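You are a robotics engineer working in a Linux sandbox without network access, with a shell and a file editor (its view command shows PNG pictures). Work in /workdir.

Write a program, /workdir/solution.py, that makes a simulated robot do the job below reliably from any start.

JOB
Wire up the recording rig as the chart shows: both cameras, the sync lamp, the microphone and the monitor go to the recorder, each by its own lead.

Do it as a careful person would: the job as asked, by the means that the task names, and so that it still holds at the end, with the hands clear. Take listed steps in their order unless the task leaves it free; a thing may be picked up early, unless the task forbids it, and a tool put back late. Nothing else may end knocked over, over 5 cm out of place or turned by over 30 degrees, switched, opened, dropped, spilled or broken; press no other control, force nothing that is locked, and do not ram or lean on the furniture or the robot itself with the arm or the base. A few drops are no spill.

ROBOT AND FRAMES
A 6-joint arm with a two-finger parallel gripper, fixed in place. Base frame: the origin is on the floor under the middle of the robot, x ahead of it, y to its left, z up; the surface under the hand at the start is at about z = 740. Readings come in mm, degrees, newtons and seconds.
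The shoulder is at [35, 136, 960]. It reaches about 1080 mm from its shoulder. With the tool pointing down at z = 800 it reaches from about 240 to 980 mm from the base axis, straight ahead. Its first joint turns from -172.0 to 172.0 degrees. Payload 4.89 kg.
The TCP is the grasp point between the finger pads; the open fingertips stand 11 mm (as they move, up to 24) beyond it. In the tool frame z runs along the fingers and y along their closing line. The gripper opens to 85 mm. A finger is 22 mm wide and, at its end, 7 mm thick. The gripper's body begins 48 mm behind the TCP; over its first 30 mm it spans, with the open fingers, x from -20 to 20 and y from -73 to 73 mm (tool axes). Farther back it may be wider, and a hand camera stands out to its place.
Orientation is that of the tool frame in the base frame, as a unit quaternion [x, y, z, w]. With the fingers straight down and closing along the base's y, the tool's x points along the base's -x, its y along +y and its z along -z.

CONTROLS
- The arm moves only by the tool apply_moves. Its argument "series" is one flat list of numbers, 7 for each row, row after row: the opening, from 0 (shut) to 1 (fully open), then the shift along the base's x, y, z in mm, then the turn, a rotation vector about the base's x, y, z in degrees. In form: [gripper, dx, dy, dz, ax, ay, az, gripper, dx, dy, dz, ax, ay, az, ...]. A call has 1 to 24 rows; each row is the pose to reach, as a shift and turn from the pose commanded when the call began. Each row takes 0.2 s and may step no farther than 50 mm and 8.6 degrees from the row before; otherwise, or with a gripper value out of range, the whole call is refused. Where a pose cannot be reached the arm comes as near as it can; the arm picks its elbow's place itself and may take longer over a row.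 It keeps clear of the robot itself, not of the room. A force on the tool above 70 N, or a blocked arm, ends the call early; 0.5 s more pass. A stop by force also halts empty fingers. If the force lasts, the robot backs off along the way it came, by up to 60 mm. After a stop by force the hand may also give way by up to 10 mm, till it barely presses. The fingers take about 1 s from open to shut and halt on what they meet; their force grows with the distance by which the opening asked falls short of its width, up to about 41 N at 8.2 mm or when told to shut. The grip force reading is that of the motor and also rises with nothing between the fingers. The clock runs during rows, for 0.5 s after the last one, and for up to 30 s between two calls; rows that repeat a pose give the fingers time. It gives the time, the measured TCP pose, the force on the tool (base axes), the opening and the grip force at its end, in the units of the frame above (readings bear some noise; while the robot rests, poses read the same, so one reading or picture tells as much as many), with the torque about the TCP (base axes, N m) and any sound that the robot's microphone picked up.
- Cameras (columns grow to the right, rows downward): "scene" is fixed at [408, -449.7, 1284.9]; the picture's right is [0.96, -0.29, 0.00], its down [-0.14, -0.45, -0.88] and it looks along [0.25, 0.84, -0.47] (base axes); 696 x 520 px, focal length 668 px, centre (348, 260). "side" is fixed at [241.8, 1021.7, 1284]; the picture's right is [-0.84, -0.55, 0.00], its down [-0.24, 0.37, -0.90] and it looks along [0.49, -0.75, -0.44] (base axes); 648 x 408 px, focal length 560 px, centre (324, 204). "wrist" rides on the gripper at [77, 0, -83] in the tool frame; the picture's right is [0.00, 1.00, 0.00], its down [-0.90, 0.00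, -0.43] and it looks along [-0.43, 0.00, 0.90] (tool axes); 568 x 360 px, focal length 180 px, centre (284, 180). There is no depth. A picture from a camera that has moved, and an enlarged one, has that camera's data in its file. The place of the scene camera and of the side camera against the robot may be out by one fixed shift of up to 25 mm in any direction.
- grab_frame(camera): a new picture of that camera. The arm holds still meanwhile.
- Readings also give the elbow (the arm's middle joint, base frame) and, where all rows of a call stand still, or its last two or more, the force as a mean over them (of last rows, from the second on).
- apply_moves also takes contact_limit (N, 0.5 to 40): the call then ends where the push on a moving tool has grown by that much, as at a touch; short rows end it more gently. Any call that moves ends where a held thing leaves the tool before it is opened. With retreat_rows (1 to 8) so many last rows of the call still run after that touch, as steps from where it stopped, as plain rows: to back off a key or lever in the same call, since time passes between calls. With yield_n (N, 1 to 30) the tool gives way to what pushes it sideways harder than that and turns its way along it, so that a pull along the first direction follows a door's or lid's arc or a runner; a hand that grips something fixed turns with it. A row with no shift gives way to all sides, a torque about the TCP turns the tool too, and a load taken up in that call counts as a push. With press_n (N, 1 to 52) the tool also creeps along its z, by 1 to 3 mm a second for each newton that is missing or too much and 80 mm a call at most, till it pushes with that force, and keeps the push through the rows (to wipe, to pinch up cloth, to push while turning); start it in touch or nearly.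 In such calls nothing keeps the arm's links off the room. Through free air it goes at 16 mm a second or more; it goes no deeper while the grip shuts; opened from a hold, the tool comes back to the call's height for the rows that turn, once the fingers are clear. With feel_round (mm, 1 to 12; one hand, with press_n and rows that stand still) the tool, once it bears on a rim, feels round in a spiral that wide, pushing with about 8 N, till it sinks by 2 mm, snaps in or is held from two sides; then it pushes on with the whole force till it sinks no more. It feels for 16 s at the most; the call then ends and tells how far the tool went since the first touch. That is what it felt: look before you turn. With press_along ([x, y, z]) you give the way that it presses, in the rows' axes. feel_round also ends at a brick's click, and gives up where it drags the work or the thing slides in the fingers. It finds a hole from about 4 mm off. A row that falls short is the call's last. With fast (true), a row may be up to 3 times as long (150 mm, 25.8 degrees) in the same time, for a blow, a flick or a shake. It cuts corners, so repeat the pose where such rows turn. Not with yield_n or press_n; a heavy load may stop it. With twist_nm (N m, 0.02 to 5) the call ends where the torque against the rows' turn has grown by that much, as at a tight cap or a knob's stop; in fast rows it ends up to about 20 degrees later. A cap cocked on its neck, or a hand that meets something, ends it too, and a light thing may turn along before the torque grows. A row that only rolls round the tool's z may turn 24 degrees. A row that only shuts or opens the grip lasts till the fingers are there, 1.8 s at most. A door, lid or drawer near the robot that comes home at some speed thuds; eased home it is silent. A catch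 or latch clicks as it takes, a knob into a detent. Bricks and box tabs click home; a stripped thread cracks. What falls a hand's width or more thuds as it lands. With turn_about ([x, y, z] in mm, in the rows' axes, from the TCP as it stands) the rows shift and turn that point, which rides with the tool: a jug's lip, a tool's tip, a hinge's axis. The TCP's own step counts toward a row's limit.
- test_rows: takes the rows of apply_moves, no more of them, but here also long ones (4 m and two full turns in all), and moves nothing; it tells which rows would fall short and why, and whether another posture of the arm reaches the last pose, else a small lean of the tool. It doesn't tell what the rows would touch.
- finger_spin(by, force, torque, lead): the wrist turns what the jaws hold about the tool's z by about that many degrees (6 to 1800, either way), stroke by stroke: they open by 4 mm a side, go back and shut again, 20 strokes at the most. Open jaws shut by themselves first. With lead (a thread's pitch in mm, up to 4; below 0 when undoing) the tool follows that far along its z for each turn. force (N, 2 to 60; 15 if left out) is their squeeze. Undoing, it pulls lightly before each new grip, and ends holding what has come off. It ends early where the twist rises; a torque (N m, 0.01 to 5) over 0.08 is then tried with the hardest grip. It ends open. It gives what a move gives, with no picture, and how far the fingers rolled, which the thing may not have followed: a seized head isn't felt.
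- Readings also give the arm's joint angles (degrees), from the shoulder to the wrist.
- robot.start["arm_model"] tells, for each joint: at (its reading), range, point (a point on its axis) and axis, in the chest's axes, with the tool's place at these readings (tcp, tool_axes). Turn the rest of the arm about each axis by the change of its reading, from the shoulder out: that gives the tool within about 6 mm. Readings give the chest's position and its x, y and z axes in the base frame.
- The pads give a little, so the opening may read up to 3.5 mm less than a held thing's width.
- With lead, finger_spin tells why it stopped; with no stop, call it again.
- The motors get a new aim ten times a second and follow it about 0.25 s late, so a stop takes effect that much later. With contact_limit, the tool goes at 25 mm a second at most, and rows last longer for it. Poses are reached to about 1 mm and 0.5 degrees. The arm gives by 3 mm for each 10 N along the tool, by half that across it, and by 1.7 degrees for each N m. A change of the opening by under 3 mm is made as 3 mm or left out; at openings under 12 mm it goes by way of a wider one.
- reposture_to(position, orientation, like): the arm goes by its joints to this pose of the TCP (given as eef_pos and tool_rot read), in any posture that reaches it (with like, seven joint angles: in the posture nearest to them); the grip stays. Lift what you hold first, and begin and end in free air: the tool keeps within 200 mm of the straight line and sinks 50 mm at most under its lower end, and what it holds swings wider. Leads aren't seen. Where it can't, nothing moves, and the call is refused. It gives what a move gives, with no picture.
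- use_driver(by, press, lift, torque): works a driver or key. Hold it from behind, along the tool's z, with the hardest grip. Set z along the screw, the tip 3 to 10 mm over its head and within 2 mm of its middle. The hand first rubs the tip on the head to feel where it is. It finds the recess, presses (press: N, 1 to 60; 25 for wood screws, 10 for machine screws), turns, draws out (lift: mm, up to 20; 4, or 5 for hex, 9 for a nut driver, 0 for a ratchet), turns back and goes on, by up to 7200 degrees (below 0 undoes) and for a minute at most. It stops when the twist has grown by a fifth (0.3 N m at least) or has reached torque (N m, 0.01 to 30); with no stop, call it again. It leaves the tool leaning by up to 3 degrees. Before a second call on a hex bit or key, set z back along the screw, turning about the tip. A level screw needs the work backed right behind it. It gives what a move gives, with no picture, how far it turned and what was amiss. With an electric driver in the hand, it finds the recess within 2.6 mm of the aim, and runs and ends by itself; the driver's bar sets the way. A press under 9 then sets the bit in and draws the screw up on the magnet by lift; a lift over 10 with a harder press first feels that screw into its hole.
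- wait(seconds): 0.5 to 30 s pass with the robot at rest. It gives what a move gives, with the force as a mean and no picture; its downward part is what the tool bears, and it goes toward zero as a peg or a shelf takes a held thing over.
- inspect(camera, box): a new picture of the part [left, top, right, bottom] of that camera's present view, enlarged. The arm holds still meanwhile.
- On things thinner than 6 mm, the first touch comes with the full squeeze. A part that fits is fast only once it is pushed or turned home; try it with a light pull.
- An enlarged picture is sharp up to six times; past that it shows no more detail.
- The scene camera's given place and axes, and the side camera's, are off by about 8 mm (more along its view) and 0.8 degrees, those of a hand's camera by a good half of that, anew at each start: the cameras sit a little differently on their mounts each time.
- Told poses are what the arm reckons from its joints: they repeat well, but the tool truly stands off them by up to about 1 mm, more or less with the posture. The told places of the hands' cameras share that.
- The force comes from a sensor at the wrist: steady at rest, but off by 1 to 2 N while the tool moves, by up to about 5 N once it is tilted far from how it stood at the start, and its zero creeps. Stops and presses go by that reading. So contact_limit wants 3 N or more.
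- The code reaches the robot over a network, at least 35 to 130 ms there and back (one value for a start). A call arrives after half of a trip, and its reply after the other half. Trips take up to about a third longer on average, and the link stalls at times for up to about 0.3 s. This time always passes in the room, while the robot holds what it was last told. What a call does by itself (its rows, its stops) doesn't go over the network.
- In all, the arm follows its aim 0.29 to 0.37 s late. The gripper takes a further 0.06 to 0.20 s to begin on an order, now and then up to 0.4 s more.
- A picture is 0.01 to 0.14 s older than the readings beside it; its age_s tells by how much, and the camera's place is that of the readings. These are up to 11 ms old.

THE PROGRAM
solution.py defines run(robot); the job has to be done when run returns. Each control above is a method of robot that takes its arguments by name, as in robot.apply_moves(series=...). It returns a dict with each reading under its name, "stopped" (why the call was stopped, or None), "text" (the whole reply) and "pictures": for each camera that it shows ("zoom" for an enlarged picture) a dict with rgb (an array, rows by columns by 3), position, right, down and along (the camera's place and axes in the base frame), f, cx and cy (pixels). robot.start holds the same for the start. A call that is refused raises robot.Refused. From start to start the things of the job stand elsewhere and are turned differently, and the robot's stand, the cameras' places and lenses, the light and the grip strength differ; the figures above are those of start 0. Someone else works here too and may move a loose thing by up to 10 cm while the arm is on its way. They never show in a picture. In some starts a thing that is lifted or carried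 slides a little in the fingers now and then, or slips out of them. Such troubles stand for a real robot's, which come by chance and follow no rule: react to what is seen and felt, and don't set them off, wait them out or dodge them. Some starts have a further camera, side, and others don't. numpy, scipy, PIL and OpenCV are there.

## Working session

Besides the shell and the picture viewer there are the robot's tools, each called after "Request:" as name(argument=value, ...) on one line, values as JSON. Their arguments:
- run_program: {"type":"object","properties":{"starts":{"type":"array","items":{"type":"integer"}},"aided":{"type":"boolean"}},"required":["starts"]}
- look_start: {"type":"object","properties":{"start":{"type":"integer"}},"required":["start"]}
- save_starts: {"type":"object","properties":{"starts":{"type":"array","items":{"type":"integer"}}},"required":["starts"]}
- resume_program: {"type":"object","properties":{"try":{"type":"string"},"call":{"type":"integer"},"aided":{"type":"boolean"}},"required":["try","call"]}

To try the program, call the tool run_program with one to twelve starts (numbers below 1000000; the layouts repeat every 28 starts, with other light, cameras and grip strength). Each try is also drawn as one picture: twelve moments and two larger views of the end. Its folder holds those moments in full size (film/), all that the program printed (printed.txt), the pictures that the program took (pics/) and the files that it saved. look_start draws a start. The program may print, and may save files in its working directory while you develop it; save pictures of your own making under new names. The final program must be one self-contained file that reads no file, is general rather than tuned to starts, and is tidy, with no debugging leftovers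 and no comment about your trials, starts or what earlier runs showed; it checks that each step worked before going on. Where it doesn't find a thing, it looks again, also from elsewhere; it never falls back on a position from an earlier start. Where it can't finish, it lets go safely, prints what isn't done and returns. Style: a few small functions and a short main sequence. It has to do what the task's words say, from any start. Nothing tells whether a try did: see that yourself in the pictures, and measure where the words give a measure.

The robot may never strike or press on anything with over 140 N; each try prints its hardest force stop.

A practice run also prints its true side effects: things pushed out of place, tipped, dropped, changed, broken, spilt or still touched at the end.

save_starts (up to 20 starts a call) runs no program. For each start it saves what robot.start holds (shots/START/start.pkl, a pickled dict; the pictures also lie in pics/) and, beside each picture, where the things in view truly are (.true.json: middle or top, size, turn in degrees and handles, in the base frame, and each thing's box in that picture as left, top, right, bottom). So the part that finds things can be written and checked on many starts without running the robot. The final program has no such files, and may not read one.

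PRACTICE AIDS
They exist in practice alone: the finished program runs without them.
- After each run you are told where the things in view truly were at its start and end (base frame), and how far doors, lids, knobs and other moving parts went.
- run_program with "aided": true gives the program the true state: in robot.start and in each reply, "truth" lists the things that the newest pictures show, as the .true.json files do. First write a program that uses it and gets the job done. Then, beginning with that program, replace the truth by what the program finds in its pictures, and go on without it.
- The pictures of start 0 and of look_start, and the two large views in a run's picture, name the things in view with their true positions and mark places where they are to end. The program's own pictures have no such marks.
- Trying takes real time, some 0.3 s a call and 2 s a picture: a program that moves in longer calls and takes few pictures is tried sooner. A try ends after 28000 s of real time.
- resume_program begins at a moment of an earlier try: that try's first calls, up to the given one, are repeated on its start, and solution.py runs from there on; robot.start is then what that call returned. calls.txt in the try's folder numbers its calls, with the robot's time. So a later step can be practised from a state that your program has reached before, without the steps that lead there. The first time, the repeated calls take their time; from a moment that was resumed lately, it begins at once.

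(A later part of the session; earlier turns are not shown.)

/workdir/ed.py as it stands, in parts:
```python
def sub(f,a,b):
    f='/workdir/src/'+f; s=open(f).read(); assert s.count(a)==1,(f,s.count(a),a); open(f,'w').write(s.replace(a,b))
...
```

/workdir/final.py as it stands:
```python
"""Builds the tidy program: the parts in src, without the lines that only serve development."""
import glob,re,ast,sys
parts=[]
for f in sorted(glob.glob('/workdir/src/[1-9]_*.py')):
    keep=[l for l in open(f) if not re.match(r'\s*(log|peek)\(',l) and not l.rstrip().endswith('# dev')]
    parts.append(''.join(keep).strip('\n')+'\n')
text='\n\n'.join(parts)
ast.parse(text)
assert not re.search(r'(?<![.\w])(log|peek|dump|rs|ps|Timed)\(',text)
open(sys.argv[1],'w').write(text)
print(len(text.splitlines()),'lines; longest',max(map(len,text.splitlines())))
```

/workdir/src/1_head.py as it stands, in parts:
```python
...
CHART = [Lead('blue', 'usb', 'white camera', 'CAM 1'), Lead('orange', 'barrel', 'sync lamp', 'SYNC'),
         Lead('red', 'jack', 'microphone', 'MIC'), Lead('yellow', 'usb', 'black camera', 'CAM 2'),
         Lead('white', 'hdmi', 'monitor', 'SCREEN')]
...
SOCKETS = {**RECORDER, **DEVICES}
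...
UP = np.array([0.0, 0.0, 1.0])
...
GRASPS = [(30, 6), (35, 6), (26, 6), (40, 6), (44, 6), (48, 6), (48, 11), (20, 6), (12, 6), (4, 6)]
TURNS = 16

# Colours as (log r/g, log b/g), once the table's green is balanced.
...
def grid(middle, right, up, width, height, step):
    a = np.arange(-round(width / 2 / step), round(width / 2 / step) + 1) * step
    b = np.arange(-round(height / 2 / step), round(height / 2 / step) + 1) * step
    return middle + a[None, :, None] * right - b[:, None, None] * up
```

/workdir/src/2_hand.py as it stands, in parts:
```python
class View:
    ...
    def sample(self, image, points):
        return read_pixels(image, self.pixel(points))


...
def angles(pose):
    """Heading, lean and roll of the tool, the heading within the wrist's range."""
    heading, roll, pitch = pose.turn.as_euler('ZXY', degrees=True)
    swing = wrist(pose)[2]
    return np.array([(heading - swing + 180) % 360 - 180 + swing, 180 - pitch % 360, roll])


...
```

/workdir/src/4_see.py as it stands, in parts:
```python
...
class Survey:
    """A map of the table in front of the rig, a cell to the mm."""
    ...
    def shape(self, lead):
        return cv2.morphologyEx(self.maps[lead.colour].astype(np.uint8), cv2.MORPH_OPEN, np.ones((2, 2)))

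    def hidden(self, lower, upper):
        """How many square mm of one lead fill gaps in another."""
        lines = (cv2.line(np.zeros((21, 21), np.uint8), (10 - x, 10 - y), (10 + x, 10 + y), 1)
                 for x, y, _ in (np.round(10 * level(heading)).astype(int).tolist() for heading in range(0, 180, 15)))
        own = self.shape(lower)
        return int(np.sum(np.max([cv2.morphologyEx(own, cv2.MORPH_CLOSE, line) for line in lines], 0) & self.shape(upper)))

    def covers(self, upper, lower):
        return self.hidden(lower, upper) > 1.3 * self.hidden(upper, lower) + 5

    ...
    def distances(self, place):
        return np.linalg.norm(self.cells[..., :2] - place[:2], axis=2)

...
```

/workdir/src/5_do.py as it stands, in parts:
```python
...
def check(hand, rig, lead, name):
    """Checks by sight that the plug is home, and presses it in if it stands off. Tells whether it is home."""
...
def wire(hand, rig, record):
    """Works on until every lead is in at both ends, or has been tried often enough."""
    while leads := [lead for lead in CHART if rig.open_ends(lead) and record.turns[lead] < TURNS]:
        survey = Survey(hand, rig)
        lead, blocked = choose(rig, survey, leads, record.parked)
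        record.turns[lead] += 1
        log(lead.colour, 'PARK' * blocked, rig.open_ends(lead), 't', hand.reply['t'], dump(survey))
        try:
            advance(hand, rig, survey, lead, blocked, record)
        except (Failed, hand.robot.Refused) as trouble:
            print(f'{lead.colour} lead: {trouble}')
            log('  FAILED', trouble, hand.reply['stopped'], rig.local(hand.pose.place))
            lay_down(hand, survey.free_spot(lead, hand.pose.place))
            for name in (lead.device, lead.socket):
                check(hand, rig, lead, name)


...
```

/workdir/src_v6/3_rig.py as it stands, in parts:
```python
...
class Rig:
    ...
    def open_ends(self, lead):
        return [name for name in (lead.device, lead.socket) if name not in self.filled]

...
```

```bash
cd /workdir; for s in 5 6 4; do echo "=== $s"; python3 lg.py 027_start$s | grep -v "^ seen" | cut -c1-190 | grep -B4 -A4 -E "turn over|FAILED|thud" | head -70; done; cat t_v.py; grep -h thud runs/027_*/printed.txt | cut -c1-150
```

```text
=== 5
white ['monitor'] t 1052.6 map09
 look 0.39 [238.3 -434.2 6.5] [10 0 0]
 look 0.78 [239.8 -430 10] [16 0 0]
 tools [(488, 7, np.True_, True), (408, 5, np.True_, True), (317, 0, np.True_, False), (560, 1, np.True_, True), (426, -49, np.True_, True), (515, -55, np.True_, True), (631, -59, np.True_, 
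 turn over [202 -359 9] [0.2 4 -56] | refit 0.69 [240.7 -429.8 10.2] [16 7 0]
 short 0.1 | grip 13.3
 lowered [0.1 0.1 2.1]
 free [white] {}
white ['monitor'] t 1108.9 map10
 look 0.77 [235.2 -354.8 6.5] [-162 0 0] | refit 0.21 [235.2 -354.5 6.9] [-160 0 0]
 FAILED the plug does not lie where and as it seemed to None [213.9 -347.8 61.3]
 free [white] {}
white ['monitor'] t 1160.9 map11
 EVENT 1177.7 [645.1, 251.9, 801.8] heard: pop
 unplugged SCREEN 20.0 True | held 0.6 [-1.3 0.2 0.3] [-1.8 0.4 0.1] | hang ? | hang ? | draped at [201 -384 0] 90 | held 0.58 [0 0 0.1] [0 0 0.1] | push..4.1:14(2) 0.6:7(0)S
--
white ['monitor'] t 1277.4 map12
 look 0.48 [214.3 -349.5 6.5] [73 0 0]
 look 0.82 [225.8 -375.8 10] [-107 0 0]
 tools [(428, -48, np.True_, True), (518, -54, np.True_, True), (633, -59, np.True_, True), (321, -38, np.True_, True), (486, 7, np.True_, True), (406, 6, np.True_, True), (316, 1, np.True_,
 turn over [202 -355 9] [0.2 4 56] | refit 0.75 [225.5 -375.2 9.6] [-107 -1 0]
 short 0.3 | grip 13.3
 lowered [0.5 0.1 2.2]
 free [white] {}
white ['monitor'] t 1335.0 map13
=== 6
 short 0.5 | grip 20.0 | hang ? | hang ? | draped at [190 -359 0] 0 | held 0.68 [0 -1.6 0.6] [0.4 0.5 0] | push..3.2:14(1) 0.7:8(2)S
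 free [white] {}
white ['monitor'] t 1090.2 map09
 look 0.67 [199.5 -347.2 6.5] [87 0 0] | refit 0.14 [207.1 -352.2 7.8] [96 10 -12]
 FAILED the plug does not lie where and as it seemed to None [201.1 -370.7 61.6]
 free [white] {}
white ['monitor'] t 1136.3 map10
 look 0.18 [216 -332.1 6.5] [116 0 0]
 look 0.44 [206.7 -344.7 10] [81 0 0]
--
 unplugged SCREEN 20.0 True | held 0.62 [0.7 -1.8 0.5] [0.2 0.3 0.3] | hang ? | hang ? | draped at [202 -348 0] 45 | held 0.62 [0.2 0.2 0.2] [0.2 0 0] | push..3.8:15(2) 0.2:10(0)S
 free [white] {}
white ['monitor'] t 1395.6 map12
 look 0.83 [197.3 -329.7 6.5] [-1 0 0] | refit 0.14 [200.6 -331.3 -1.8] [-1 3 7]
 FAILED the plug does not lie where and as it seemed to None [221.2 -329.3 61.4]
 free [white] {}
white ['monitor'] t 1438.0 map13
 look 0.35 [229 -338.4 10] [-156 0 0]
 look 0.32 [107 -110.4 10] [-122 0 0]
=== 4
red ['MIC'] t 2097.3 map18
 look 0.8 [12.1 7.5 6.5] [0 0 0] | refit 0.4 [12.2 7.4 6.4] [2 0 0]
 short 0.2 | grip 12.9 | held 0.3 [0 0.9 0.1] [6 1.7 0.1]
 MISSED MIC
 FAILED the plug does not enter MIC None [57.4 23.4 61.9] | ok0.6
 free [red] {}
red ['MIC'] t 2168.4 map19
 look 0.85 [155.1 -24.9 6.5] [2 0 0] | refit 0.65 [156.3 -24.9 6.2] [2 17 0]
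 short 0.4 | grip 12.9 | held 0.37 [0.1 0.4 0.9] [1.6 -2.1 0] | push 12.5:3(1) 12.3:6(1) 12.0:12(3)
from off import *
run=sys.argv[1]; ns=[int(a) for a in sys.argv[3:]]
calls=[l.split() for l in open('runs/'+run+'/calls.txt')]
insp=[int(c[0]) for c in calls if c[-1]=='inspect']
Z=allzooms('runs/'+run)
print(len(insp),len(Z))
ims=[cv2.imread(Z[insp.index(n)]) for n in ns]
montage(ims,3,'/workdir/v.png',float(sys.argv[2]),ns)
```

```bash
cd /workdir; grep -n -i -E "inspect" runs/027_start8/calls.txt | awk -F'[ :]+' '{print}' | cut -c1-100 | sed -n 95,150p; ls runs/027_start8/pics | tail -5; cat src/dev_tools.py
```

```text
552:552 1336.1 s inspect
554:554 1338.6 s inspect
556:556 1341.7 s inspect
558:558 1344.4 s inspect
560:560 1350.5 s inspect
562:562 1352.8 s inspect
564:564 1356.8 s inspect
567:567 1361.0 s inspect
584:584 1394.7 s inspect
586:586 1397.1 s inspect
588:588 1400.2 s inspect
590:590 1403.0 s inspect
592:592 1409.4 s inspect
595:595 1413.7 s inspect
600:600 1420.9 s inspect
602:602 1422.8 s inspect
606:606 1427.8 s inspect
610:610 1433.0 s inspect
612:612 1436.0 s inspect
614:614 1438.5 s inspect
616:616 1441.6 s inspect
618:618 1444.6 s inspect
624:624 1461.1 s inspect
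641:641 1525.3 s inspect
660:660 1553.3 s inspect
662:662 1555.7 s inspect
664:664 1558.7 s inspect
666:666 1561.6 s inspect
668:668 1567.5 s inspect
670:670 1570.8 s inspect
673:673 1574.9 s inspect
690:690 1607.1 s inspect
692:692 1609.5 s inspect
694:694 1612.6 s inspect
696:696 1615.5 s inspect
698:698 1622.1 s inspect
701:701 1626.7 s inspect
706:706 1634.1 s inspect
708:708 1636.0 s inspect
712:712 1640.9 s inspect
716:716 1646.2 s inspect
718:718 1649.3 s inspect
720:720 1651.8 s inspect
722:722 1654.8 s inspect
724:724 1657.8 s inspect
726:726 1664.2 s inspect
728:728 1667.9 s inspect
730:730 1670.6 s inspect
736:736 1684.1 s inspect
753:753 1749.6 s inspect
775:775 1781.4 s inspect
777:777 1783.8 s inspect
779:779 1786.8 s inspect
781:781 1789.6 s inspect
783:783 1795.9 s inspect
786:786 1800.2 s inspect
994_zoom.png
996_zoom.json
996_zoom.png
998_zoom.json
998_zoom.png
import pickle
np.set_printoptions(suppress=True, linewidth=200, precision=1)
LOG = open('log.txt', 'w')
def log(*a): print(*a, file=LOG, flush=True)
SH = {'blue': 12.5, 'yellow': 12.5, 'orange': 14, 'red': 12, 'white': 14.5}
def true_plugs(things, colour):
    return [Pose(np.array(t['centre']) + level(t['yaw'] + 90) * SH[colour] + 0.5 * UP, facing(t['yaw'] + 90)) for t in things if t['name'] == colour + ' plug']
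def ps(p): return '%s %s' % (p.place.round(1), p.turn.as_euler('ZYX', degrees=True).round(1))
COL = {'table': (110, 150, 110), 'white': (255, 255, 255), 'blue': (255, 80, 0), 'orange': (0, 140, 255), 'red': (0, 0, 220), 'yellow': (0, 240, 240)}
NS = [0]
def dump(s):
    im = np.zeros((*s.top.shape, 3), np.uint8)
    for n, m in s.maps.items(): im[m] = COL[n]
    im[~s.top] //= 3
    cv2.imwrite('map%02d.png' % NS[0], im[:, ::-1]); NS[0] += 1; return 'map%02d' % (NS[0] - 1)
import time
def rs(rig, p): return '%s %s' % (rig.local(p.place).round(1), p.turn.as_euler('ZYX', degrees=True).round(0))
def dev_offset(name): return OFFSETS.get(name, np.zeros(3))
OFFSETS = {}
def peek(hand, rig, what):
    if 'truth' not in hand.robot.start: return
    r = hand.robot.grab_frame(camera='scene')
    log('  peek', what, 'tcp', rig.local(hand.pose.place), [(t['name'], (rig.local(np.array(t['centre'])) - rig.local(hand.pose.place)).round(), t['tilt'], t['yaw']) for t in r['truth'] if 'plug' in t['name'] and t['centre'][2] > 790])
LIMIT = 2900
class Done(Exception): pass
class Timed:
    def __init__(s, robot): s.r, s.T, s.t0, s.c0 = robot, {}, time.time(), time.process_time()
    def __getattr__(s, k):
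        v = getattr(s.r, k)
        if k in ('start', 'Refused'): return v
        def f(**a):
            if time.time() - s.t0 > LIMIT: log('TIME LIMIT'); raise Done
            t = time.time(); r = v(**a); e = s.T.setdefault(k, [0, 0]); e[0] += 1; e[1] += time.time() - t
            t = r.get('text', '')
            for part in t.split('\n'):
                if (part.startswith('heard') and part.strip() != 'heard: snap') or 'left the tool' in part: log('  EVENT', r.get('t'), r.get('eef_pos'), part[:140])
            return r
        return f
    def report(s): log('TIME real', round(time.time() - s.t0), 'cpu', round(time.process_time() - s.c0), {k: (n, round(t)) for k, (n, t) in s.T.items()})
```

```bash
cd /workdir; python3 t_v.py 027_start8 0.6 592 595 698 701 783 786; cp v.png v1.png; grep -n inspect runs/027_start6/calls.txt | awk '$2>1085 && $2<1110 || $2>1395 && $2<1412' ; grep -n inspect runs/027_start5/calls.txt | awk '$2>1108 && $2<1130'
```

```text
227 227
459:459 1087.3 s inspect
461:461 1090.3 s inspect
463:463 1095.4 s inspect
466:466 1101.8 s inspect
594:594 1395.7 s inspect
596:596 1400.6 s inspect
599:599 1405.3 s inspect
487:487 1109.0 s inspect
489:489 1115.5 s inspect
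493:493 1124.8 s inspect
```

View /workdir/v1.png

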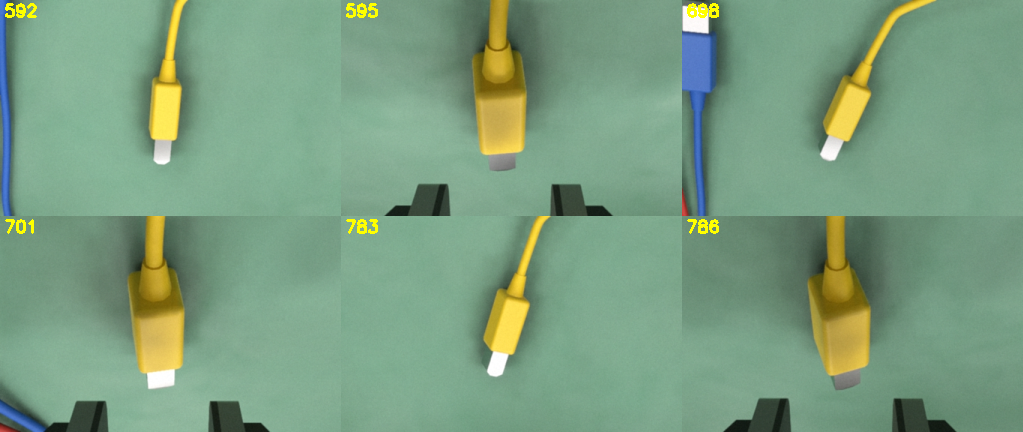

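```bash
cd /workdir; python3 final.py /tmp/f.py; awk 'length>120 {print NR": "$0}' /tmp/f.py; python3 -m pyflakes /tmp/f.py 2>&1 | head; cat ed.py; for r in runs/020_* runs/021_*; do echo -n "$(basename $r):$(ls $r/map*.png | wc -l) "; done
```

```text
987 lines; longest 128
193:             n = int(max(np.linalg.norm(goal.place - start.place) / step, np.linalg.norm(angles(goal) - angles(start)) / 7)) + 1
313:     patch = view.sample(view.rgb.mean(2).astype(np.float32), grid(guess, right, UP, 25 + 2 * reach, 19 + 2 * reach, step))
434:         return int(np.sum(np.max([cv2.morphologyEx(own, cv2.MORPH_CLOSE, line) for line in lines], 0) & self.shape(upper)))
449:         ends = [self.distances(self.rig.sockets[name]) for name in (lead.device, lead.socket) if name in self.rig.filled]
486:         """The first lane with room for both plugs, or else the best, at its back end above all; and if that has room."""
590:     """The tool in the frame of a plug: the fingers this far behind its shoulder, their tips just above its underside."""
637:     """Lowers the open fingers round a plug. Where they come to rest beside their tips, they sweep the neighbour aside."""
895:     free = begun or [lead for lead in lying if not any(survey.covers(other, lead) for other in lying if other != lead)] or lying
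967:     ends = sorted(((lead, name) for lead in CHART for name in (lead.device, lead.socket)), key=lambda end: -SOCKETS[end[1]][0])
python3.13: No module named pyflakes
def sub(f,a,b):
    f='/workdir/src/'+f; s=open(f).read(); assert s.count(a)==1,(f,s.count(a),a); open(f,'w').write(s.replace(a,b))
def between(f,a,b,new):
    f='/workdir/src/'+f; s=open(f).read(); i=s.index(a); j=s.index(b,i+1) if b else len(s); open(f,'w').write(s[:i]+new+s[j:])
020_start30:16 020_start31:22 020_start32:14 020_start33:12 020_start34:13 020_start36:14 020_start37:13 020_start39:12 020_start41:20 020_start43:13 020_start47:22 020_start48:12 021_start128:13 021_start49:14 021_start51:13 021_start52:29 021_start54:13 021_start55:13 021_start58:13 021_start59:14 021_start63:12 021_start69:13 021_start74:42 021_start75:12 
```

```bash
cd /workdir; cp -r src src_v7; cat > /tmp/e.py <<'E'
import sys; sys.path.insert(0,'/workdir')
from ed import *
sub('2_hand.py',"""            n = int(max(np.linalg.norm(goal.place - start.place) / step, np.linalg.norm(angles(goal) - angles(start)) / 7)) + 1
""","""            shift, spin = np.linalg.norm(goal.place - start.place), np.linalg.norm(angles(goal) - angles(start))
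            n = int(max(shift / step, spin / 7)) + 1
""")
sub('3_rig.py',"""    patch = view.sample(view.rgb.mean(2).astype(np.float32), grid(guess, right, UP, 25 + 2 * reach, 19 + 2 * reach, step))
""","""    grey = view.rgb.mean(2).astype(np.float32)
    patch = view.sample(grey, grid(guess, right, UP, 25 + 2 * reach, 19 + 2 * reach, step))
""")
sub('4_see.py',"""        own = self.shape(lower)
        return int(np.sum(np.max([cv2.morphologyEx(own, cv2.MORPH_CLOSE, line) for line in lines], 0) & self.shape(upper)))
""","""        own = self.shape(lower)
        bridged = np.max([cv2.morphologyEx(own, cv2.MORPH_CLOSE, line) for line in lines], 0)
        return int(np.sum(bridged & self.shape(upper)))
""")
sub('4_see.py',"""        ends = [self.distances(self.rig.sockets[name]) for name in (lead.device, lead.socket) if name in self.rig.filled]
        return ends[0] if ends else np.full(self.top.shape, 300.0)
""","""        ends = [self.rig.sockets[name] for name in (lead.device, lead.socket) if name in self.rig.filled]
        return self.distances(ends[0]) if ends else np.full(self.top.shape, 300.0)
""")
sub('4_see.py','"""The first lane with room for both plugs, or else the best, at its back end above all; and if that has room."""','"""The first lane with room for both plugs, or else the best, and whether its back end has room."""')
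sub('5_do.py','"""The tool in the frame of a plug: the fingers this far behind its shoulder, their tips just above its underside."""','"""The tool in a plug\'s frame: the fingers this far behind its shoulder, their tips just above its underside."""')
sub('5_do.py','"""Lowers the open fingers round a plug. Where they come to rest beside their tips, they sweep the neighbour aside."""','"""Lowers the open fingers round a plug. Where they come to rest on a neighbour, they sweep it aside."""')
sub('5_do.py',"""    free = begun or [lead for lead in lying if not any(survey.covers(other, lead) for other in lying if other != lead)] or lying
""","""    on_top = [lead for lead in lying if not any(survey.covers(other, lead) for other in lying if other != lead)]
    free = begun or on_top or lying
""")
sub('5_do.py',"""    ends = sorted(((lead, name) for lead in CHART for name in (lead.device, lead.socket)), key=lambda end: -SOCKETS[end[1]][0])
    return [name for lead, name in ends if not check(hand, rig, lead, name)]
""","""    leads = {name: lead for lead in CHART for name in (lead.device, lead.socket)}
    return [name for name in sorted(leads, key=SOCKETS.get, reverse=True) if not check(hand, rig, leads[name], name)]
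""")
sub('1_head.py',"TURNS = 16\n","TURNS, ALL_TURNS = 16, 45  # how often one lead, and any lead, is taken on before giving up\n")
sub('5_do.py',"""    while leads := [lead for lead in CHART if rig.open_ends(lead) and record.turns[lead] < TURNS]:
        survey = Survey(hand, rig)
""","""    while record.turns.total() < ALL_TURNS:
        leads = [lead for lead in CHART if rig.open_ends(lead) and record.turns[lead] < TURNS]
        if not leads:
            break
        survey = Survey(hand, rig)
""")
E
python3 /tmp/e.py; python3 final.py /workdir/solution.py; awk 'length>120 {print NR": "$0}' solution.py; python3 -c "import solution"; python3 --version
cat > /tmp/unused.py <<'E'
import ast,sys
t=ast.parse(open('/workdir/solution.py').read())
names=[n.id for n in ast.walk(t) if isinstance(n,ast.Name) and isinstance(n.ctx,ast.Load)]+[n.attr for n in ast.walk(t) if isinstance(n,ast.Attribute)]
for f in ast.walk(t):
    if isinstance(f,ast.FunctionDef):
        if f.name not in names and not f.name.startswith('__'): print('unused def',f.name)
        st={n.id for n in ast.walk(f) if isinstance(n,ast.Name) and isinstance(n.ctx,ast.Store)}|{a.arg for a in f.args.args}
        ld={n.id for n in ast.walk(f) if isinstance(n,ast.Name) and isinstance(n.ctx,ast.Load)}
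        for n in st-ld-{'_','self'}: print('unused',f.name,n)
import builtins
defined={n.id for n in ast.walk(t) if isinstance(n,ast.Name) and isinstance(n.ctx,ast.Store)}|{a.arg for a in ast.walk(t) if isinstance(a,ast.arg)}|{n.name for n in ast.walk(t) if isinstance(n,(ast.FunctionDef,ast.ClassDef,ast.ExceptHandler))}|{(a.asname or a.name) for a in ast.walk(t) if isinstance(a,ast.alias)}|set(dir(builtins))
print('undefined',{n.id for n in ast.walk(t) if isinstance(n,ast.Name)}-defined)
for n in t.body:
    if isinstance(n,ast.Assign):
        for x in ast.walk(n.targets[0]):
            if isinstance(x,ast.Name) and x.id not in names: print('unused const',x.id)
E
python3 /tmp/unused.py; grep -n "print(" solution.py
```

```text
994 lines; longest 120
Python 3.13.15
unused def run
undefined set()
966:            print(f'{lead.colour} lead: {trouble}')
992:        print(f'Stopped: {trouble}')
994:    print(f'Not plugged in: {", ".join(loose)}' if loose else 'All ten plugs are home.')
```

Request:
run_program(starts=[140,141,143,150,152,153,154,157,159,162,164,165])

```text
start 140: the program ran to its end; ended at 1321 s after 630 calls; force stops 0; side effects: none; picture: runs/028_start140/film.png
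truly, at the start (base frame, mm): blue lead middle [724.0, 35.0, 743.0]; blue plug middle [727.0, 183.0, 746.0], turned -9.0 degrees; blue plug middle [767.0, 177.0, 746.0], turned -9.0 degrees; orange lead middle [552.0, 484.0, 743.0]; orange plug middle [562.0, 337.0, 746.0], turned -168.0 degrees; orange plug middle [601.0, 346.0, 746.0], turned -168.0 degrees; red lead middle [690.0, 143.0, 743.0]; red plug middle [662.0, 274.0, 746.0], turned 29.0 degrees; red plug middle [697.0, 293.0, 746.0], turned 29.0 degrees; white lead middle [657.0, 560.0, 743.0]; white plug middle [610.0, 432.0, 746.0], turned 149.0 degrees; white plug middle [644.0, 412.0, 746.0], turned 149.0 degrees; yellow lead middle [711.0, 636.0, 743.0]; yellow plug middle [700.0, 488.0, 746.0], turned -177.0 degrees; yellow plug middle [740.0, 490.0, 746.0], turned -177.0 degrees
truly, at the end (base frame, mm): blue lead middle [667.0, 565.0, 776.0]; blue plug middle [787.0, 435.0, 782.0], turned 90.0 degrees; blue plug middle [787.0, 705.0, 782.0], turned -90.0 degrees; orange lead middle [668.0, 494.0, 772.0]; orange plug middle [785.0, 610.0, 782.0], turned -89.0 degrees; orange plug middle [786.0, 389.0, 782.0], turned 89.0 degrees; red lead middle [655.0, 457.0, 774.0]; red plug middle [787.0, 343.0, 782.0], turned -90.0 degrees; red plug middle [788.0, 520.0, 782.0], turned -90.0 degrees; white lead middle [650.0, 145.0, 756.0]; white plug middle [785.0, 75.0, 782.0], turned -89.0 degrees; white plug middle [785.0, 251.0, 782.0], turned -89.0 degrees; yellow lead middle [668.0, 67.0, 770.0]; yellow plug middle [786.0, 205.0, 782.0], turned -89.0 degrees; yellow plug middle [787.0, -65.0, 782.0], turned 91.0 degrees
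All ten plugs are home.

start 141: the program ran to its end; ended at 1302 s after 617 calls; force stops 0; side effects: none; picture: runs/028_start141/film.png
truly, at the start (base frame, mm): blue lead middle [536.0, 24.0, 743.0]; blue plug middle [562.0, 170.0, 746.0], turned -18.0 degrees; blue plug middle [600.0, 158.0, 746.0], turned -18.0 degrees; orange lead middle [392.0, 516.0, 743.0]; orange plug middle [377.0, 370.0, 746.0], turned -178.0 degrees; orange plug middle [417.0, 372.0, 746.0], turned -178.0 degrees; red lead middle [531.0, 202.0, 743.0]; red plug middle [514.0, 339.0, 746.0], turned 18.0 degrees; red plug middle [552.0, 351.0, 746.0], turned 18.0 degrees; white lead middle [488.0, 629.0, 743.0]; white plug middle [459.0, 486.0, 746.0], turned 172.0 degrees; white plug middle [499.0, 483.0, 746.0], turned 175.0 degrees; yellow lead middle [565.0, 628.0, 743.0]; yellow plug middle [563.0, 482.0, 746.0], turned -178.0 degrees; yellow plug middle [603.0, 483.0, 746.0], turned -170.0 degrees
truly, at the end (base frame, mm): blue lead middle [513.0, 566.0, 771.0]; blue plug middle [637.0, 435.0, 782.0], turned 90.0 degrees; blue plug middle [637.0, 705.0, 782.0], turned -89.0 degrees; orange lead middle [502.0, 504.0, 758.0]; orange plug middle [635.0, 389.0, 782.0], turned -90.0 degrees; orange plug middle [635.0, 610.0, 782.0], turned -90.0 degrees; red lead middle [528.0, 409.0, 768.0]; red plug middle [637.0, 343.0, 782.0], turned -89.0 degrees; red plug middle [638.0, 520.0, 782.0], turned -90.0 degrees; white lead middle [544.0, 163.0, 762.0]; white plug middle [635.0, 251.0, 782.0], turned -89.0 degrees; white plug middle [635.0, 75.0, 782.0], turned 90.0 degrees; yellow lead middle [547.0, 79.0, 780.0]; yellow plug middle [636.0,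 205.0, 782.0], turned -91.0 degrees; yellow plug middle [637.0, -65.0, 782.0], turned 90.0 degrees
All ten plugs are home.

start 143: the program ran to its end; ended at 1588 s after 782 calls; force stops 0; side effects: none; picture: runs/028_start143/film.png
truly, at the start (base frame, mm): blue lead middle [681.0, 110.0, 744.0]; blue plug middle [645.0, 250.0, 746.0], turned 6.0 degrees; blue plug middle [675.0, 260.0, 746.0], turned 4.0 degrees; orange lead middle [508.0, 627.0, 744.0]; orange plug middle [465.0, 484.0, 747.0], turned 171.0 degrees; orange plug middle [509.0, 482.0, 747.0], turned 175.0 degrees; red lead middle [618.0, 156.0, 743.0]; red plug middle [555.0, 293.0, 746.0], turned 16.0 degrees; red plug middle [595.0, 300.0, 746.0], turned 15.0 degrees; white lead middle [503.0, 519.0, 743.0]; white plug middle [500.0, 378.0, 746.0], turned -177.0 degrees; white plug middle [540.0, 372.0, 746.0], turned -171.0 degrees; yellow lead middle [710.0, 624.0, 743.0]; yellow plug middle [656.0, 491.0, 746.0], turned 156.0 degrees; yellow plug middle [692.0, 475.0, 746.0], turned 156.0 degrees
truly, at the end (base frame, mm): blue lead middle [621.0, 556.0, 757.0]; blue plug middle [737.0, 435.0, 783.0], turned -89.0 degrees; blue plug middle [737.0, 705.0, 782.0], turned -90.0 degrees; orange lead middle [621.0, 485.0, 757.0]; orange plug middle [735.0, 610.0, 782.0], turned -90.0 degrees; orange plug middle [735.0, 389.0, 782.0], turned -89.0 degrees; red lead middle [602.0, 437.0, 769.0]; red plug middle [737.0, 520.0, 782.0], turned 90.0 degrees; red plug middle [738.0, 343.0, 782.0], turned -90.0 degrees; white lead middle [598.0, 163.0, 757.0]; white plug middle [735.0, 75.0, 782.0], turned -91.0 degrees; white plug middle [735.0, 251.0, 782.0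], turned -90.0 degrees; yellow lead middle [620.0, 70.0, 771.0]; yellow plug middle [736.0, 205.0, 782.0], turned -90.0 degrees; yellow plug middle [737.0, -65.0, 782.0], turned 90.0 degrees
red lead: something lies under the fingers
orange lead: something lies under the fingers
orange lead: something lies under the fingers
All ten plugs are home.

start 150: the program ran to its end; ended at 1484 s after 722 calls; force stops 0; side effects: none; picture: runs/028_start150/film.png
truly, at the start (base frame, mm): blue lead middle [572.0, 215.0, 744.0]; blue plug middle [612.0, 350.0, 746.0], turned -29.0 degrees; blue plug middle [652.0, 347.0, 746.0], turned -21.0 degrees; orange lead middle [455.0, 523.0, 743.0]; orange plug middle [430.0, 379.0, 746.0], turned 178.0 degrees; orange plug middle [470.0, 377.0, 746.0], turned 178.0 degrees; red lead middle [620.0, 208.0, 744.0]; red plug middle [522.0, 324.0, 746.0], turned 27.0 degrees; red plug middle [557.0, 339.0, 747.0], turned 36.0 degrees; white lead middle [541.0, 575.0, 743.0]; white plug middle [570.0, 448.0, 746.0], turned 177.0 degrees; white plug middle [609.0, 446.0, 746.0], turned 177.0 degrees; yellow lead middle [640.0, 672.0, 743.0]; yellow plug middle [582.0, 536.0, 746.0], turned 165.0 degrees; yellow plug middle [620.0, 525.0, 746.0], turned 165.0 degrees
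truly, at the end (base frame, mm): blue lead middle [573.0, 668.0, 773.0]; blue plug middle [687.0, 535.0, 782.0], turned 90.0 degrees; blue plug middle [687.0, 804.0, 782.0], turned -88.0 degrees; orange lead middle [553.0, 598.0, 755.0]; orange plug middle [686.0, 489.0, 782.0], turned -90.0 degrees; orange plug middle [685.0, 710.0, 782.0], turned -90.0 degrees; red lead middle [593.0, 518.0, 777.0]; red plug middle [687.0, 443.0, 782.0], turned 90.0 degrees; red plug middle [687.0, 620.0, 782.0], turned -90.0 degrees; white lead middle [557.0, 233.0, 758.0]; white plug middle [685.0, 175.0, 782.0], turned -90.0 degrees; white plug middle [685.0, 351.0, 782.0], turned -91.0 degrees; yellow lead middle [558.0, 170.0, 757.0]; yellow plug middle [687.0, 35.0, 781.0], turned -90.0 degrees; yellow plug middle [687.0, 305.0, 782.0], turned -90.0 degrees
blue lead: something lies under the fingers
blue lead: something lies under the fingers
All ten plugs are home.

start 152: the program ran to its end; ended at 1359 s after 646 calls; force stops 0; side effects: none; picture: runs/028_start152/film.png
truly, at the start (base frame, mm): blue lead middle [698.0, 10.0, 743.0]; blue plug middle [684.0, 158.0, 746.0], turned -2.0 degrees; blue plug middle [724.0, 156.0, 746.0], turned -2.0 degrees; orange lead middle [441.0, 491.0, 737.0]; orange plug middle [470.0, 348.0, 746.0], turned -160.0 degrees; orange plug middle [507.0, 362.0, 746.0], turned -160.0 degrees; red lead middle [622.0, 194.0, 743.0]; red plug middle [588.0, 339.0, 746.0], turned 5.0 degrees; red plug middle [628.0, 343.0, 746.0], turned 5.0 degrees; white lead middle [622.0, 615.0, 743.0]; white plug middle [557.0, 484.0, 746.0], turned 162.0 degrees; white plug middle [595.0, 471.0, 746.0], turned 162.0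 degrees; yellow lead middle [721.0, 585.0, 771.0]; yellow plug middle [654.0, 470.0, 746.0], turned 157.0 degrees; yellow plug middle [691.0, 454.0, 746.0], turned 157.0 degrees
truly, at the end (base frame, mm): blue lead middle [622.0, 575.0, 757.0]; blue plug middle [737.0, 435.0, 782.0], turned -90.0 degrees; blue plug middle [737.0, 705.0, 782.0], turned -90.0 degrees; orange lead middle [620.0, 494.0, 757.0]; orange plug middle [736.0, 610.0, 782.0], turned -90.0 degrees; orange plug middle [735.0, 389.0, 782.0], turned -90.0 degrees; red lead middle [602.0, 421.0, 773.0]; red plug middle [738.0, 343.0, 782.0], turned 90.0 degrees; red plug middle [737.0, 520.0, 782.0], turned -90.0 degrees; white lead middle [643.0, 167.0, 762.0]; white plug middle [735.0, 251.0, 782.0], turned -90.0 degrees; white plug middle [735.0, 75.0, 782.0], turned 89.0 degrees; yellow lead middle [636.0, 70.0, 766.0]; yellow plug middle [737.0, 205.0, 782.0], turned -91.0 degrees; yellow plug middle [737.0, -65.0, 782.0], turned 88.0 degrees
All ten plugs are home.

start 153: the program ran to its end; ended at 1305 s after 624 calls; force stops 0; side effects: none; picture: runs/028_start153/film.png
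truly, at the start (base frame, mm): blue lead middle [538.0, 166.0, 743.0]; blue plug middle [540.0, 314.0, 746.0], turned -8.0 degrees; blue plug middle [580.0, 308.0, 746.0], turned -8.0 degrees; orange lead middle [333.0, 658.0, 727.0]; orange plug middle [364.0, 518.0, 746.0], turned -155.0 degrees; orange plug middle [401.0, 534.0, 746.0], turned -156.0 degrees; red lead middle [428.0, 200.0, 743.0]; red plug middle [424.0, 349.0, 746.0], turned -6.0 degrees; red plug middle [464.0, 344.0, 746.0], turned -6.0 degrees; white lead middle [574.0, 532.0, 743.0]; white plug middle [547.0, 388.0, 746.0], turned 178.0 degrees; white plug middle [587.0, 387.0, 746.0], turned 177.0 degrees; yellow lead middle [574.0, 676.0, 743.0]; yellow plug middle [520.0, 531.0, 746.0], turned 169.0 degrees; yellow plug middle [565.0, 534.0, 746.0], turned 162.0 degrees
truly, at the end (base frame, mm): blue lead middle [513.0, 609.0, 768.0]; blue plug middle [637.0, 485.0, 782.0], turned 90.0 degrees; blue plug middle [637.0, 755.0, 782.0], turned -89.0 degrees; orange lead middle [501.0, 554.0, 764.0]; orange plug middle [636.0, 660.0, 782.0], turned -81.0 degrees; orange plug middle [636.0, 439.0, 782.0], turned -90.0 degrees; red lead middle [497.0, 494.0, 763.0]; red plug middle [637.0, 570.0, 782.0], turned -90.0 degrees; red plug middle [638.0, 393.0, 782.0], turned -90.0 degrees; white lead middle [498.0, 208.0, 759.0]; white plug middle [635.0, 125.0, 782.0], turned -90.0 degrees; white plug middle [635.0, 301.0, 782.0], turned -90.0 degrees; yellow lead middle [531.0, 119.0, 780.0]; yellow plug middle [637.0, 255.0, 782.0], turned -90.0 degrees; yellow plug middle [637.0, -15.0, 782.0], turned 90.0 degrees
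All ten plugs are home.

start 154: the program ran to its end; ended at 1388 s after 671 calls; force stops 0; side effects: none; picture: runs/028_start154/film.png
truly, at the start (base frame, mm): blue lead middle [655.0, 63.0, 744.0]; blue plug middle [604.0, 196.0, 746.0], turned 23.0 degrees; blue plug middle [641.0, 212.0, 746.0], turned 23.0 degrees; orange lead middle [608.0, 517.0, 747.0]; orange plug middle [525.0, 397.0, 746.0], turned 155.0 degrees; orange plug middle [561.0, 380.0, 746.0], turned 155.0 degrees; red lead middle [615.0, 112.0, 743.0]; red plug middle [518.0, 225.0, 746.0], turned 33.0 degrees; red plug middle [552.0, 247.0, 746.0], turned 33.0 degrees; white lead middle [459.0, 676.0, 743.0]; white plug middle [513.0, 539.0, 746.0], turned -151.0 degrees; white plug middle [548.0, 559.0, 746.0], turned -151.0 degrees; yellow lead middle [605.0, 673.0, 743.0]; yellow plug middle [617.0, 525.0, 746.0], turned -168.0 degrees; yellow plug middle [656.0, 533.0, 746.0], turned -168.0 degrees
truly, at the end (base frame, mm): blue lead middle [572.0, 627.0, 758.0]; blue plug middle [687.0, 485.0, 782.0], turned -90.0 degrees; blue plug middle [687.0, 755.0, 782.0], turned -90.0 degrees; orange lead middle [594.0, 525.0, 755.0]; orange plug middle [685.0, 660.0, 783.0], turned -90.0 degrees; orange plug middle [685.0, 439.0, 783.0], turned -90.0 degrees; red lead middle [550.0, 492.0, 756.0]; red plug middle [688.0, 570.0, 782.0], turned -90.0 degrees; red plug middle [688.0, 393.0, 782.0], turned -90.0 degrees; white lead middle [596.0, 222.0, 760.0]; white plug middle [685.0, 301.0, 782.0], turned -90.0 degrees; white plug middle [684.0, 125.0, 782.0], turned 90.0 degrees; yellow lead middle [569.0, 118.0, 770.0]; yellow plug middle [686.0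, 255.0, 782.0], turned -89.0 degrees; yellow plug middle [687.0, -15.0, 782.0], turned 90.0 degrees
All ten plugs are home.

start 157: the program ran to its end; ended at 1264 s after 618 calls; force stops 0; side effects: none; picture: runs/028_start157/film.png
truly, at the start (base frame, mm): blue lead middle [703.0, 92.0, 743.0]; blue plug middle [676.0, 233.0, 746.0], turned 13.0 degrees; blue plug middle [715.0, 242.0, 746.0], turned 13.0 degrees; orange lead middle [546.0, 632.0, 743.0]; orange plug middle [469.0, 507.0, 746.0], turned 156.0 degrees; orange plug middle [506.0, 491.0, 746.0], turned 157.0 degrees; red lead middle [617.0, 197.0, 743.0]; red plug middle [550.0, 330.0, 746.0], turned 19.0 degrees; red plug middle [588.0, 343.0, 746.0], turned 19.0 degrees; white lead middle [664.0, 512.0, 743.0]; white plug middle [656.0, 366.0, 746.0], turned -175.0 degrees; white plug middle [696.0, 368.0, 746.0], turned -175.0 degrees; yellow lead middle [603.0, 644.0, 745.0]; yellow plug middle [660.0, 506.0, 746.0], turned -145.0 degrees; yellow plug middle [706.0, 534.0, 747.0], turned -145.0 degrees
truly, at the end (base frame, mm): blue lead middle [609.0, 629.0, 758.0]; blue plug middle [737.0, 755.0, 782.0], turned -90.0 degrees; blue plug middle [737.0, 485.0, 782.0], turned -90.0 degrees; orange lead middle [603.0, 553.0, 756.0]; orange plug middle [735.0, 439.0, 782.0], turned -90.0 degrees; orange plug middle [736.0, 660.0, 782.0], turned -90.0 degrees; red lead middle [622.0, 452.0, 761.0]; red plug middle [737.0, 393.0, 782.0], turned -90.0 degrees; red plug middle [738.0, 570.0, 782.0], turned -90.0 degrees; white lead middle [597.0, 209.0, 757.0]; white plug middle [735.0, 125.0, 782.0], turned -90.0 degrees; white plug middle [734.0, 301.0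, 782.0], turned -89.0 degrees; yellow lead middle [608.0, 123.0, 756.0]; yellow plug middle [737.0, -15.0, 782.0], turned -90.0 degrees; yellow plug middle [737.0, 255.0, 782.0], turned -90.0 degrees
All ten plugs are home.

start 159: the program ran to its end; ended at 1277 s after 626 calls; force stops 0; side effects: none; picture: runs/028_start159/film.png
truly, at the start (base frame, mm): blue lead middle [675.0, 13.0, 743.0]; blue plug middle [630.0, 144.0, 746.0], turned 29.0 degrees; blue plug middle [665.0, 163.0, 746.0], turned 29.0 degrees; orange lead middle [524.0, 439.0, 744.0]; orange plug middle [469.0, 305.0, 746.0], turned 168.0 degrees; orange plug middle [509.0, 297.0, 746.0], turned 168.0 degrees; red lead middle [612.0, 178.0, 743.0]; red plug middle [617.0, 303.0, 746.0], turned 23.0 degrees; red plug middle [654.0, 319.0, 746.0], turned 23.0 degrees; white lead middle [456.0, 530.0, 743.0]; white plug middle [497.0, 389.0, 746.0], turned -156.0 degrees; white plug middle [534.0, 406.0, 746.0], turned -156.0 degrees; yellow lead middle [568.0, 645.0, 743.0]; yellow plug middle [619.0, 506.0, 746.0], turned -152.0 degrees; yellow plug middle [655.0, 524.0, 746.0], turned -152.0 degrees
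truly, at the end (base frame, mm): blue lead middle [562.0, 583.0, 757.0]; blue plug middle [687.0, 705.0, 782.0], turned -89.0 degrees; blue plug middle [687.0, 435.0, 782.0], turned -90.0 degrees; orange lead middle [635.0, 474.0, 758.0]; orange plug middle [686.0, 610.0, 782.0], turned -90.0 degrees; orange plug middle [685.0, 389.0, 783.0], turned -91.0 degrees; red lead middle [580.0, 466.0, 759.0]; red plug middle [687.0, 343.0, 782.0], turned -90.0 degrees; red plug middle [688.0, 520.0, 782.0], turned -90.0 degrees; white lead middle [549.0, 156.0, 756.0]; white plug middle [685.0, 75.0, 782.0], turned -90.0 degrees; white plug middle [685.0, 251.0, 782.0], turned -89.0 degrees; yellow lead middle [567.0, 69.0, 769.0]; yellow plug middle [687.0, 205.0, 782.0], turned -89.0 degrees; yellow plug middle [687.0, -65.0, 782.0], turned 91.0 degrees
All ten plugs are home.

start 162: the program ran to its end; ended at 1314 s after 648 calls; force stops 0; side effects: none; picture: runs/028_start162/film.png
truly, at the start (base frame, mm): blue lead middle [732.0, -25.0, 743.0]; blue plug middle [736.0, 124.0, 746.0], turned -9.0 degrees; blue plug middle [776.0, 117.0, 746.0], turned -9.0 degrees; orange lead middle [566.0, 436.0, 743.0]; orange plug middle [563.0, 291.0, 746.0], turned -177.0 degrees; orange plug middle [603.0, 293.0, 746.0], turned -177.0 degrees; red lead middle [688.0, 154.0, 743.0]; red plug middle [690.0, 303.0, 746.0], turned -9.0 degrees; red plug middle [729.0, 297.0, 746.0], turned -9.0 degrees; white lead middle [625.0, 555.0, 743.0]; white plug middle [602.0, 410.0, 746.0], turned 179.0 degrees; white plug middle [642.0, 410.0, 746.0], turned 179.0 degrees; yellow lead middle [719.0, 523.0, 743.0]; yellow plug middle [709.0, 375.0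, 746.0], turned -176.0 degrees; yellow plug middle [749.0, 378.0, 746.0], turned -176.0 degrees
truly, at the end (base frame, mm): blue lead middle [658.0, 571.0, 759.0]; blue plug middle [787.0, 705.0, 782.0], turned -89.0 degrees; blue plug middle [786.0, 435.0, 782.0], turned -90.0 degrees; orange lead middle [654.0, 491.0, 774.0]; orange plug middle [785.0, 610.0, 782.0], turned -90.0 degrees; orange plug middle [786.0, 389.0, 782.0], turned 89.0 degrees; red lead middle [648.0, 449.0, 760.0]; red plug middle [787.0, 520.0, 782.0], turned -90.0 degrees; red plug middle [787.0, 343.0, 782.0], turned -90.0 degrees; white lead middle [648.0, 154.0, 756.0]; white plug middle [785.0, 75.0, 782.0], turned -90.0 degrees; white plug middle [785.0, 251.0, 782.0], turned -89.0 degrees; yellow lead middle [684.0, 70.0, 778.0]; yellow plug middle [786.0, 205.0, 782.0], turned -90.0 degrees; yellow plug middle [786.0, -65.0, 782.0], turned 90.0 degrees
blue lead: something lies under the fingers
All ten plugs are home.

start 164: the program ran to its end; ended at 1554 s after 743 calls; force stops 0; side effects: none; picture: runs/028_start164/film.png
truly, at the start (base frame, mm): blue lead middle [606.0, -20.0, 743.0]; blue plug middle [581.0, 122.0, 746.0], turned 11.0 degrees; blue plug middle [621.0, 129.0, 746.0], turned 11.0 degrees; orange lead middle [437.0, 424.0, 743.0]; orange plug middle [494.0, 288.0, 746.0], turned -154.0 degrees; orange plug middle [527.0, 311.0, 746.0], turned -150.0 degrees; red lead middle [418.0, 22.0, 743.0]; red plug middle [452.0, 167.0, 746.0], turned -21.0 degrees; red plug middle [490.0, 153.0, 746.0], turned -21.0 degrees; white lead middle [394.0, 462.0, 745.0]; white plug middle [396.0, 322.0, 746.0], turned -167.0 degrees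; white plug middle [423.0, 314.0, 746.0], turned -175.0 degrees; yellow lead middle [576.0, 556.0, 743.0]; yellow plug middle [537.0, 413.0, 746.0], turned 173.0 degrees; yellow plug middle [577.0, 408.0, 746.0], turned 173.0 degrees
truly, at the end (base frame, mm): blue lead middle [523.0, 527.0, 760.0]; blue plug middle [636.0, 385.0, 782.0], turned -90.0 degrees; blue plug middle [637.0, 655.0, 782.0], turned -90.0 degrees; orange lead middle [510.0, 437.0, 768.0]; orange plug middle [635.0, 560.0, 782.0], turned -90.0 degrees; orange plug middle [636.0, 339.0, 782.0], turned 91.0 degrees; red lead middle [537.0, 389.0, 780.0]; red plug middle [638.0, 293.0, 782.0], turned 90.0 degrees; red plug middle [637.0, 470.0, 782.0], turned -90.0 degrees; white lead middle [534.0, 120.0, 764.0]; white plug middle [635.0, 201.0, 782.0], turned -90.0 degrees; white plug middle [634.0, 25.0, 782.0], turned 90.0 degrees; yellow lead middle [508.0, 20.0, 757.0]; yellow plug middle [636.0, -115.0, 782.0], turned -91.0 degrees; yellow plug middle [637.0, 155.0, 782.0], turned -90.0 degrees
white lead: something lies under the fingers
white lead: something lies under the fingers
All ten plugs are home.

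start 165: the program ran to its end; ended at 1412 s after 665 calls; force stops 0; side effects: none; picture: runs/028_start165/film.png
truly, at the start (base frame, mm): blue lead middle [591.0, 184.0, 743.0]; blue plug middle [619.0, 330.0, 746.0], turned -19.0 degrees; blue plug middle [657.0, 317.0, 746.0], turned -19.0 degrees; orange lead middle [557.0, 529.0, 743.0]; orange plug middle [509.0, 389.0, 746.0], turned 169.0 degrees; orange plug middle [549.0, 384.0, 746.0], turned 168.0 degrees; red lead middle [702.0, 38.0, 743.0]; red plug middle [686.0, 186.0, 746.0], turned -2.0 degrees; red plug middle [726.0, 185.0, 746.0], turned -2.0 degrees; white lead middle [623.0, 681.0, 743.0]; white plug middle [559.0, 549.0, 746.0], turned 164.0 degrees; white plug middle [598.0, 536.0, 746.0], turned 162.0 degrees; yellow lead middle [691.0, 566.0, 743.0]; yellow plug middle [613.0, 446.0, 746.0], turned 146.0 degrees; yellow plug middle [646.0, 424.0, 746.0], turned 146.0 degrees
truly, at the end (base frame, mm): blue lead middle [609.0, 621.0, 757.0]; blue plug middle [737.0, 755.0, 782.0], turned -90.0 degrees; blue plug middle [737.0, 485.0, 782.0], turned -90.0 degrees; orange lead middle [616.0, 540.0, 755.0]; orange plug middle [735.0, 660.0, 782.0], turned -90.0 degrees; orange plug middle [735.0, 439.0, 782.0], turned -90.0 degrees; red lead middle [598.0, 483.0, 758.0]; red plug middle [738.0, 570.0, 782.0], turned -90.0 degrees; red plug middle [738.0, 393.0, 782.0], turned -90.0 degrees; white lead middle [597.0, 211.0, 757.0]; white plug middle [735.0, 125.0, 782.0], turned -91.0 degrees; white plug middle [734.0, 301.0, 782.0], turned -89.0 degrees; yellow lead middle [607.0, 117.0, 756.0]; yellow plug middle [736.0, -15.0, 782.0], turned -90.0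 degrees; yellow plug middle [737.0, 255.0, 782.0], turned -90.0 degrees
All ten plugs are home.
```

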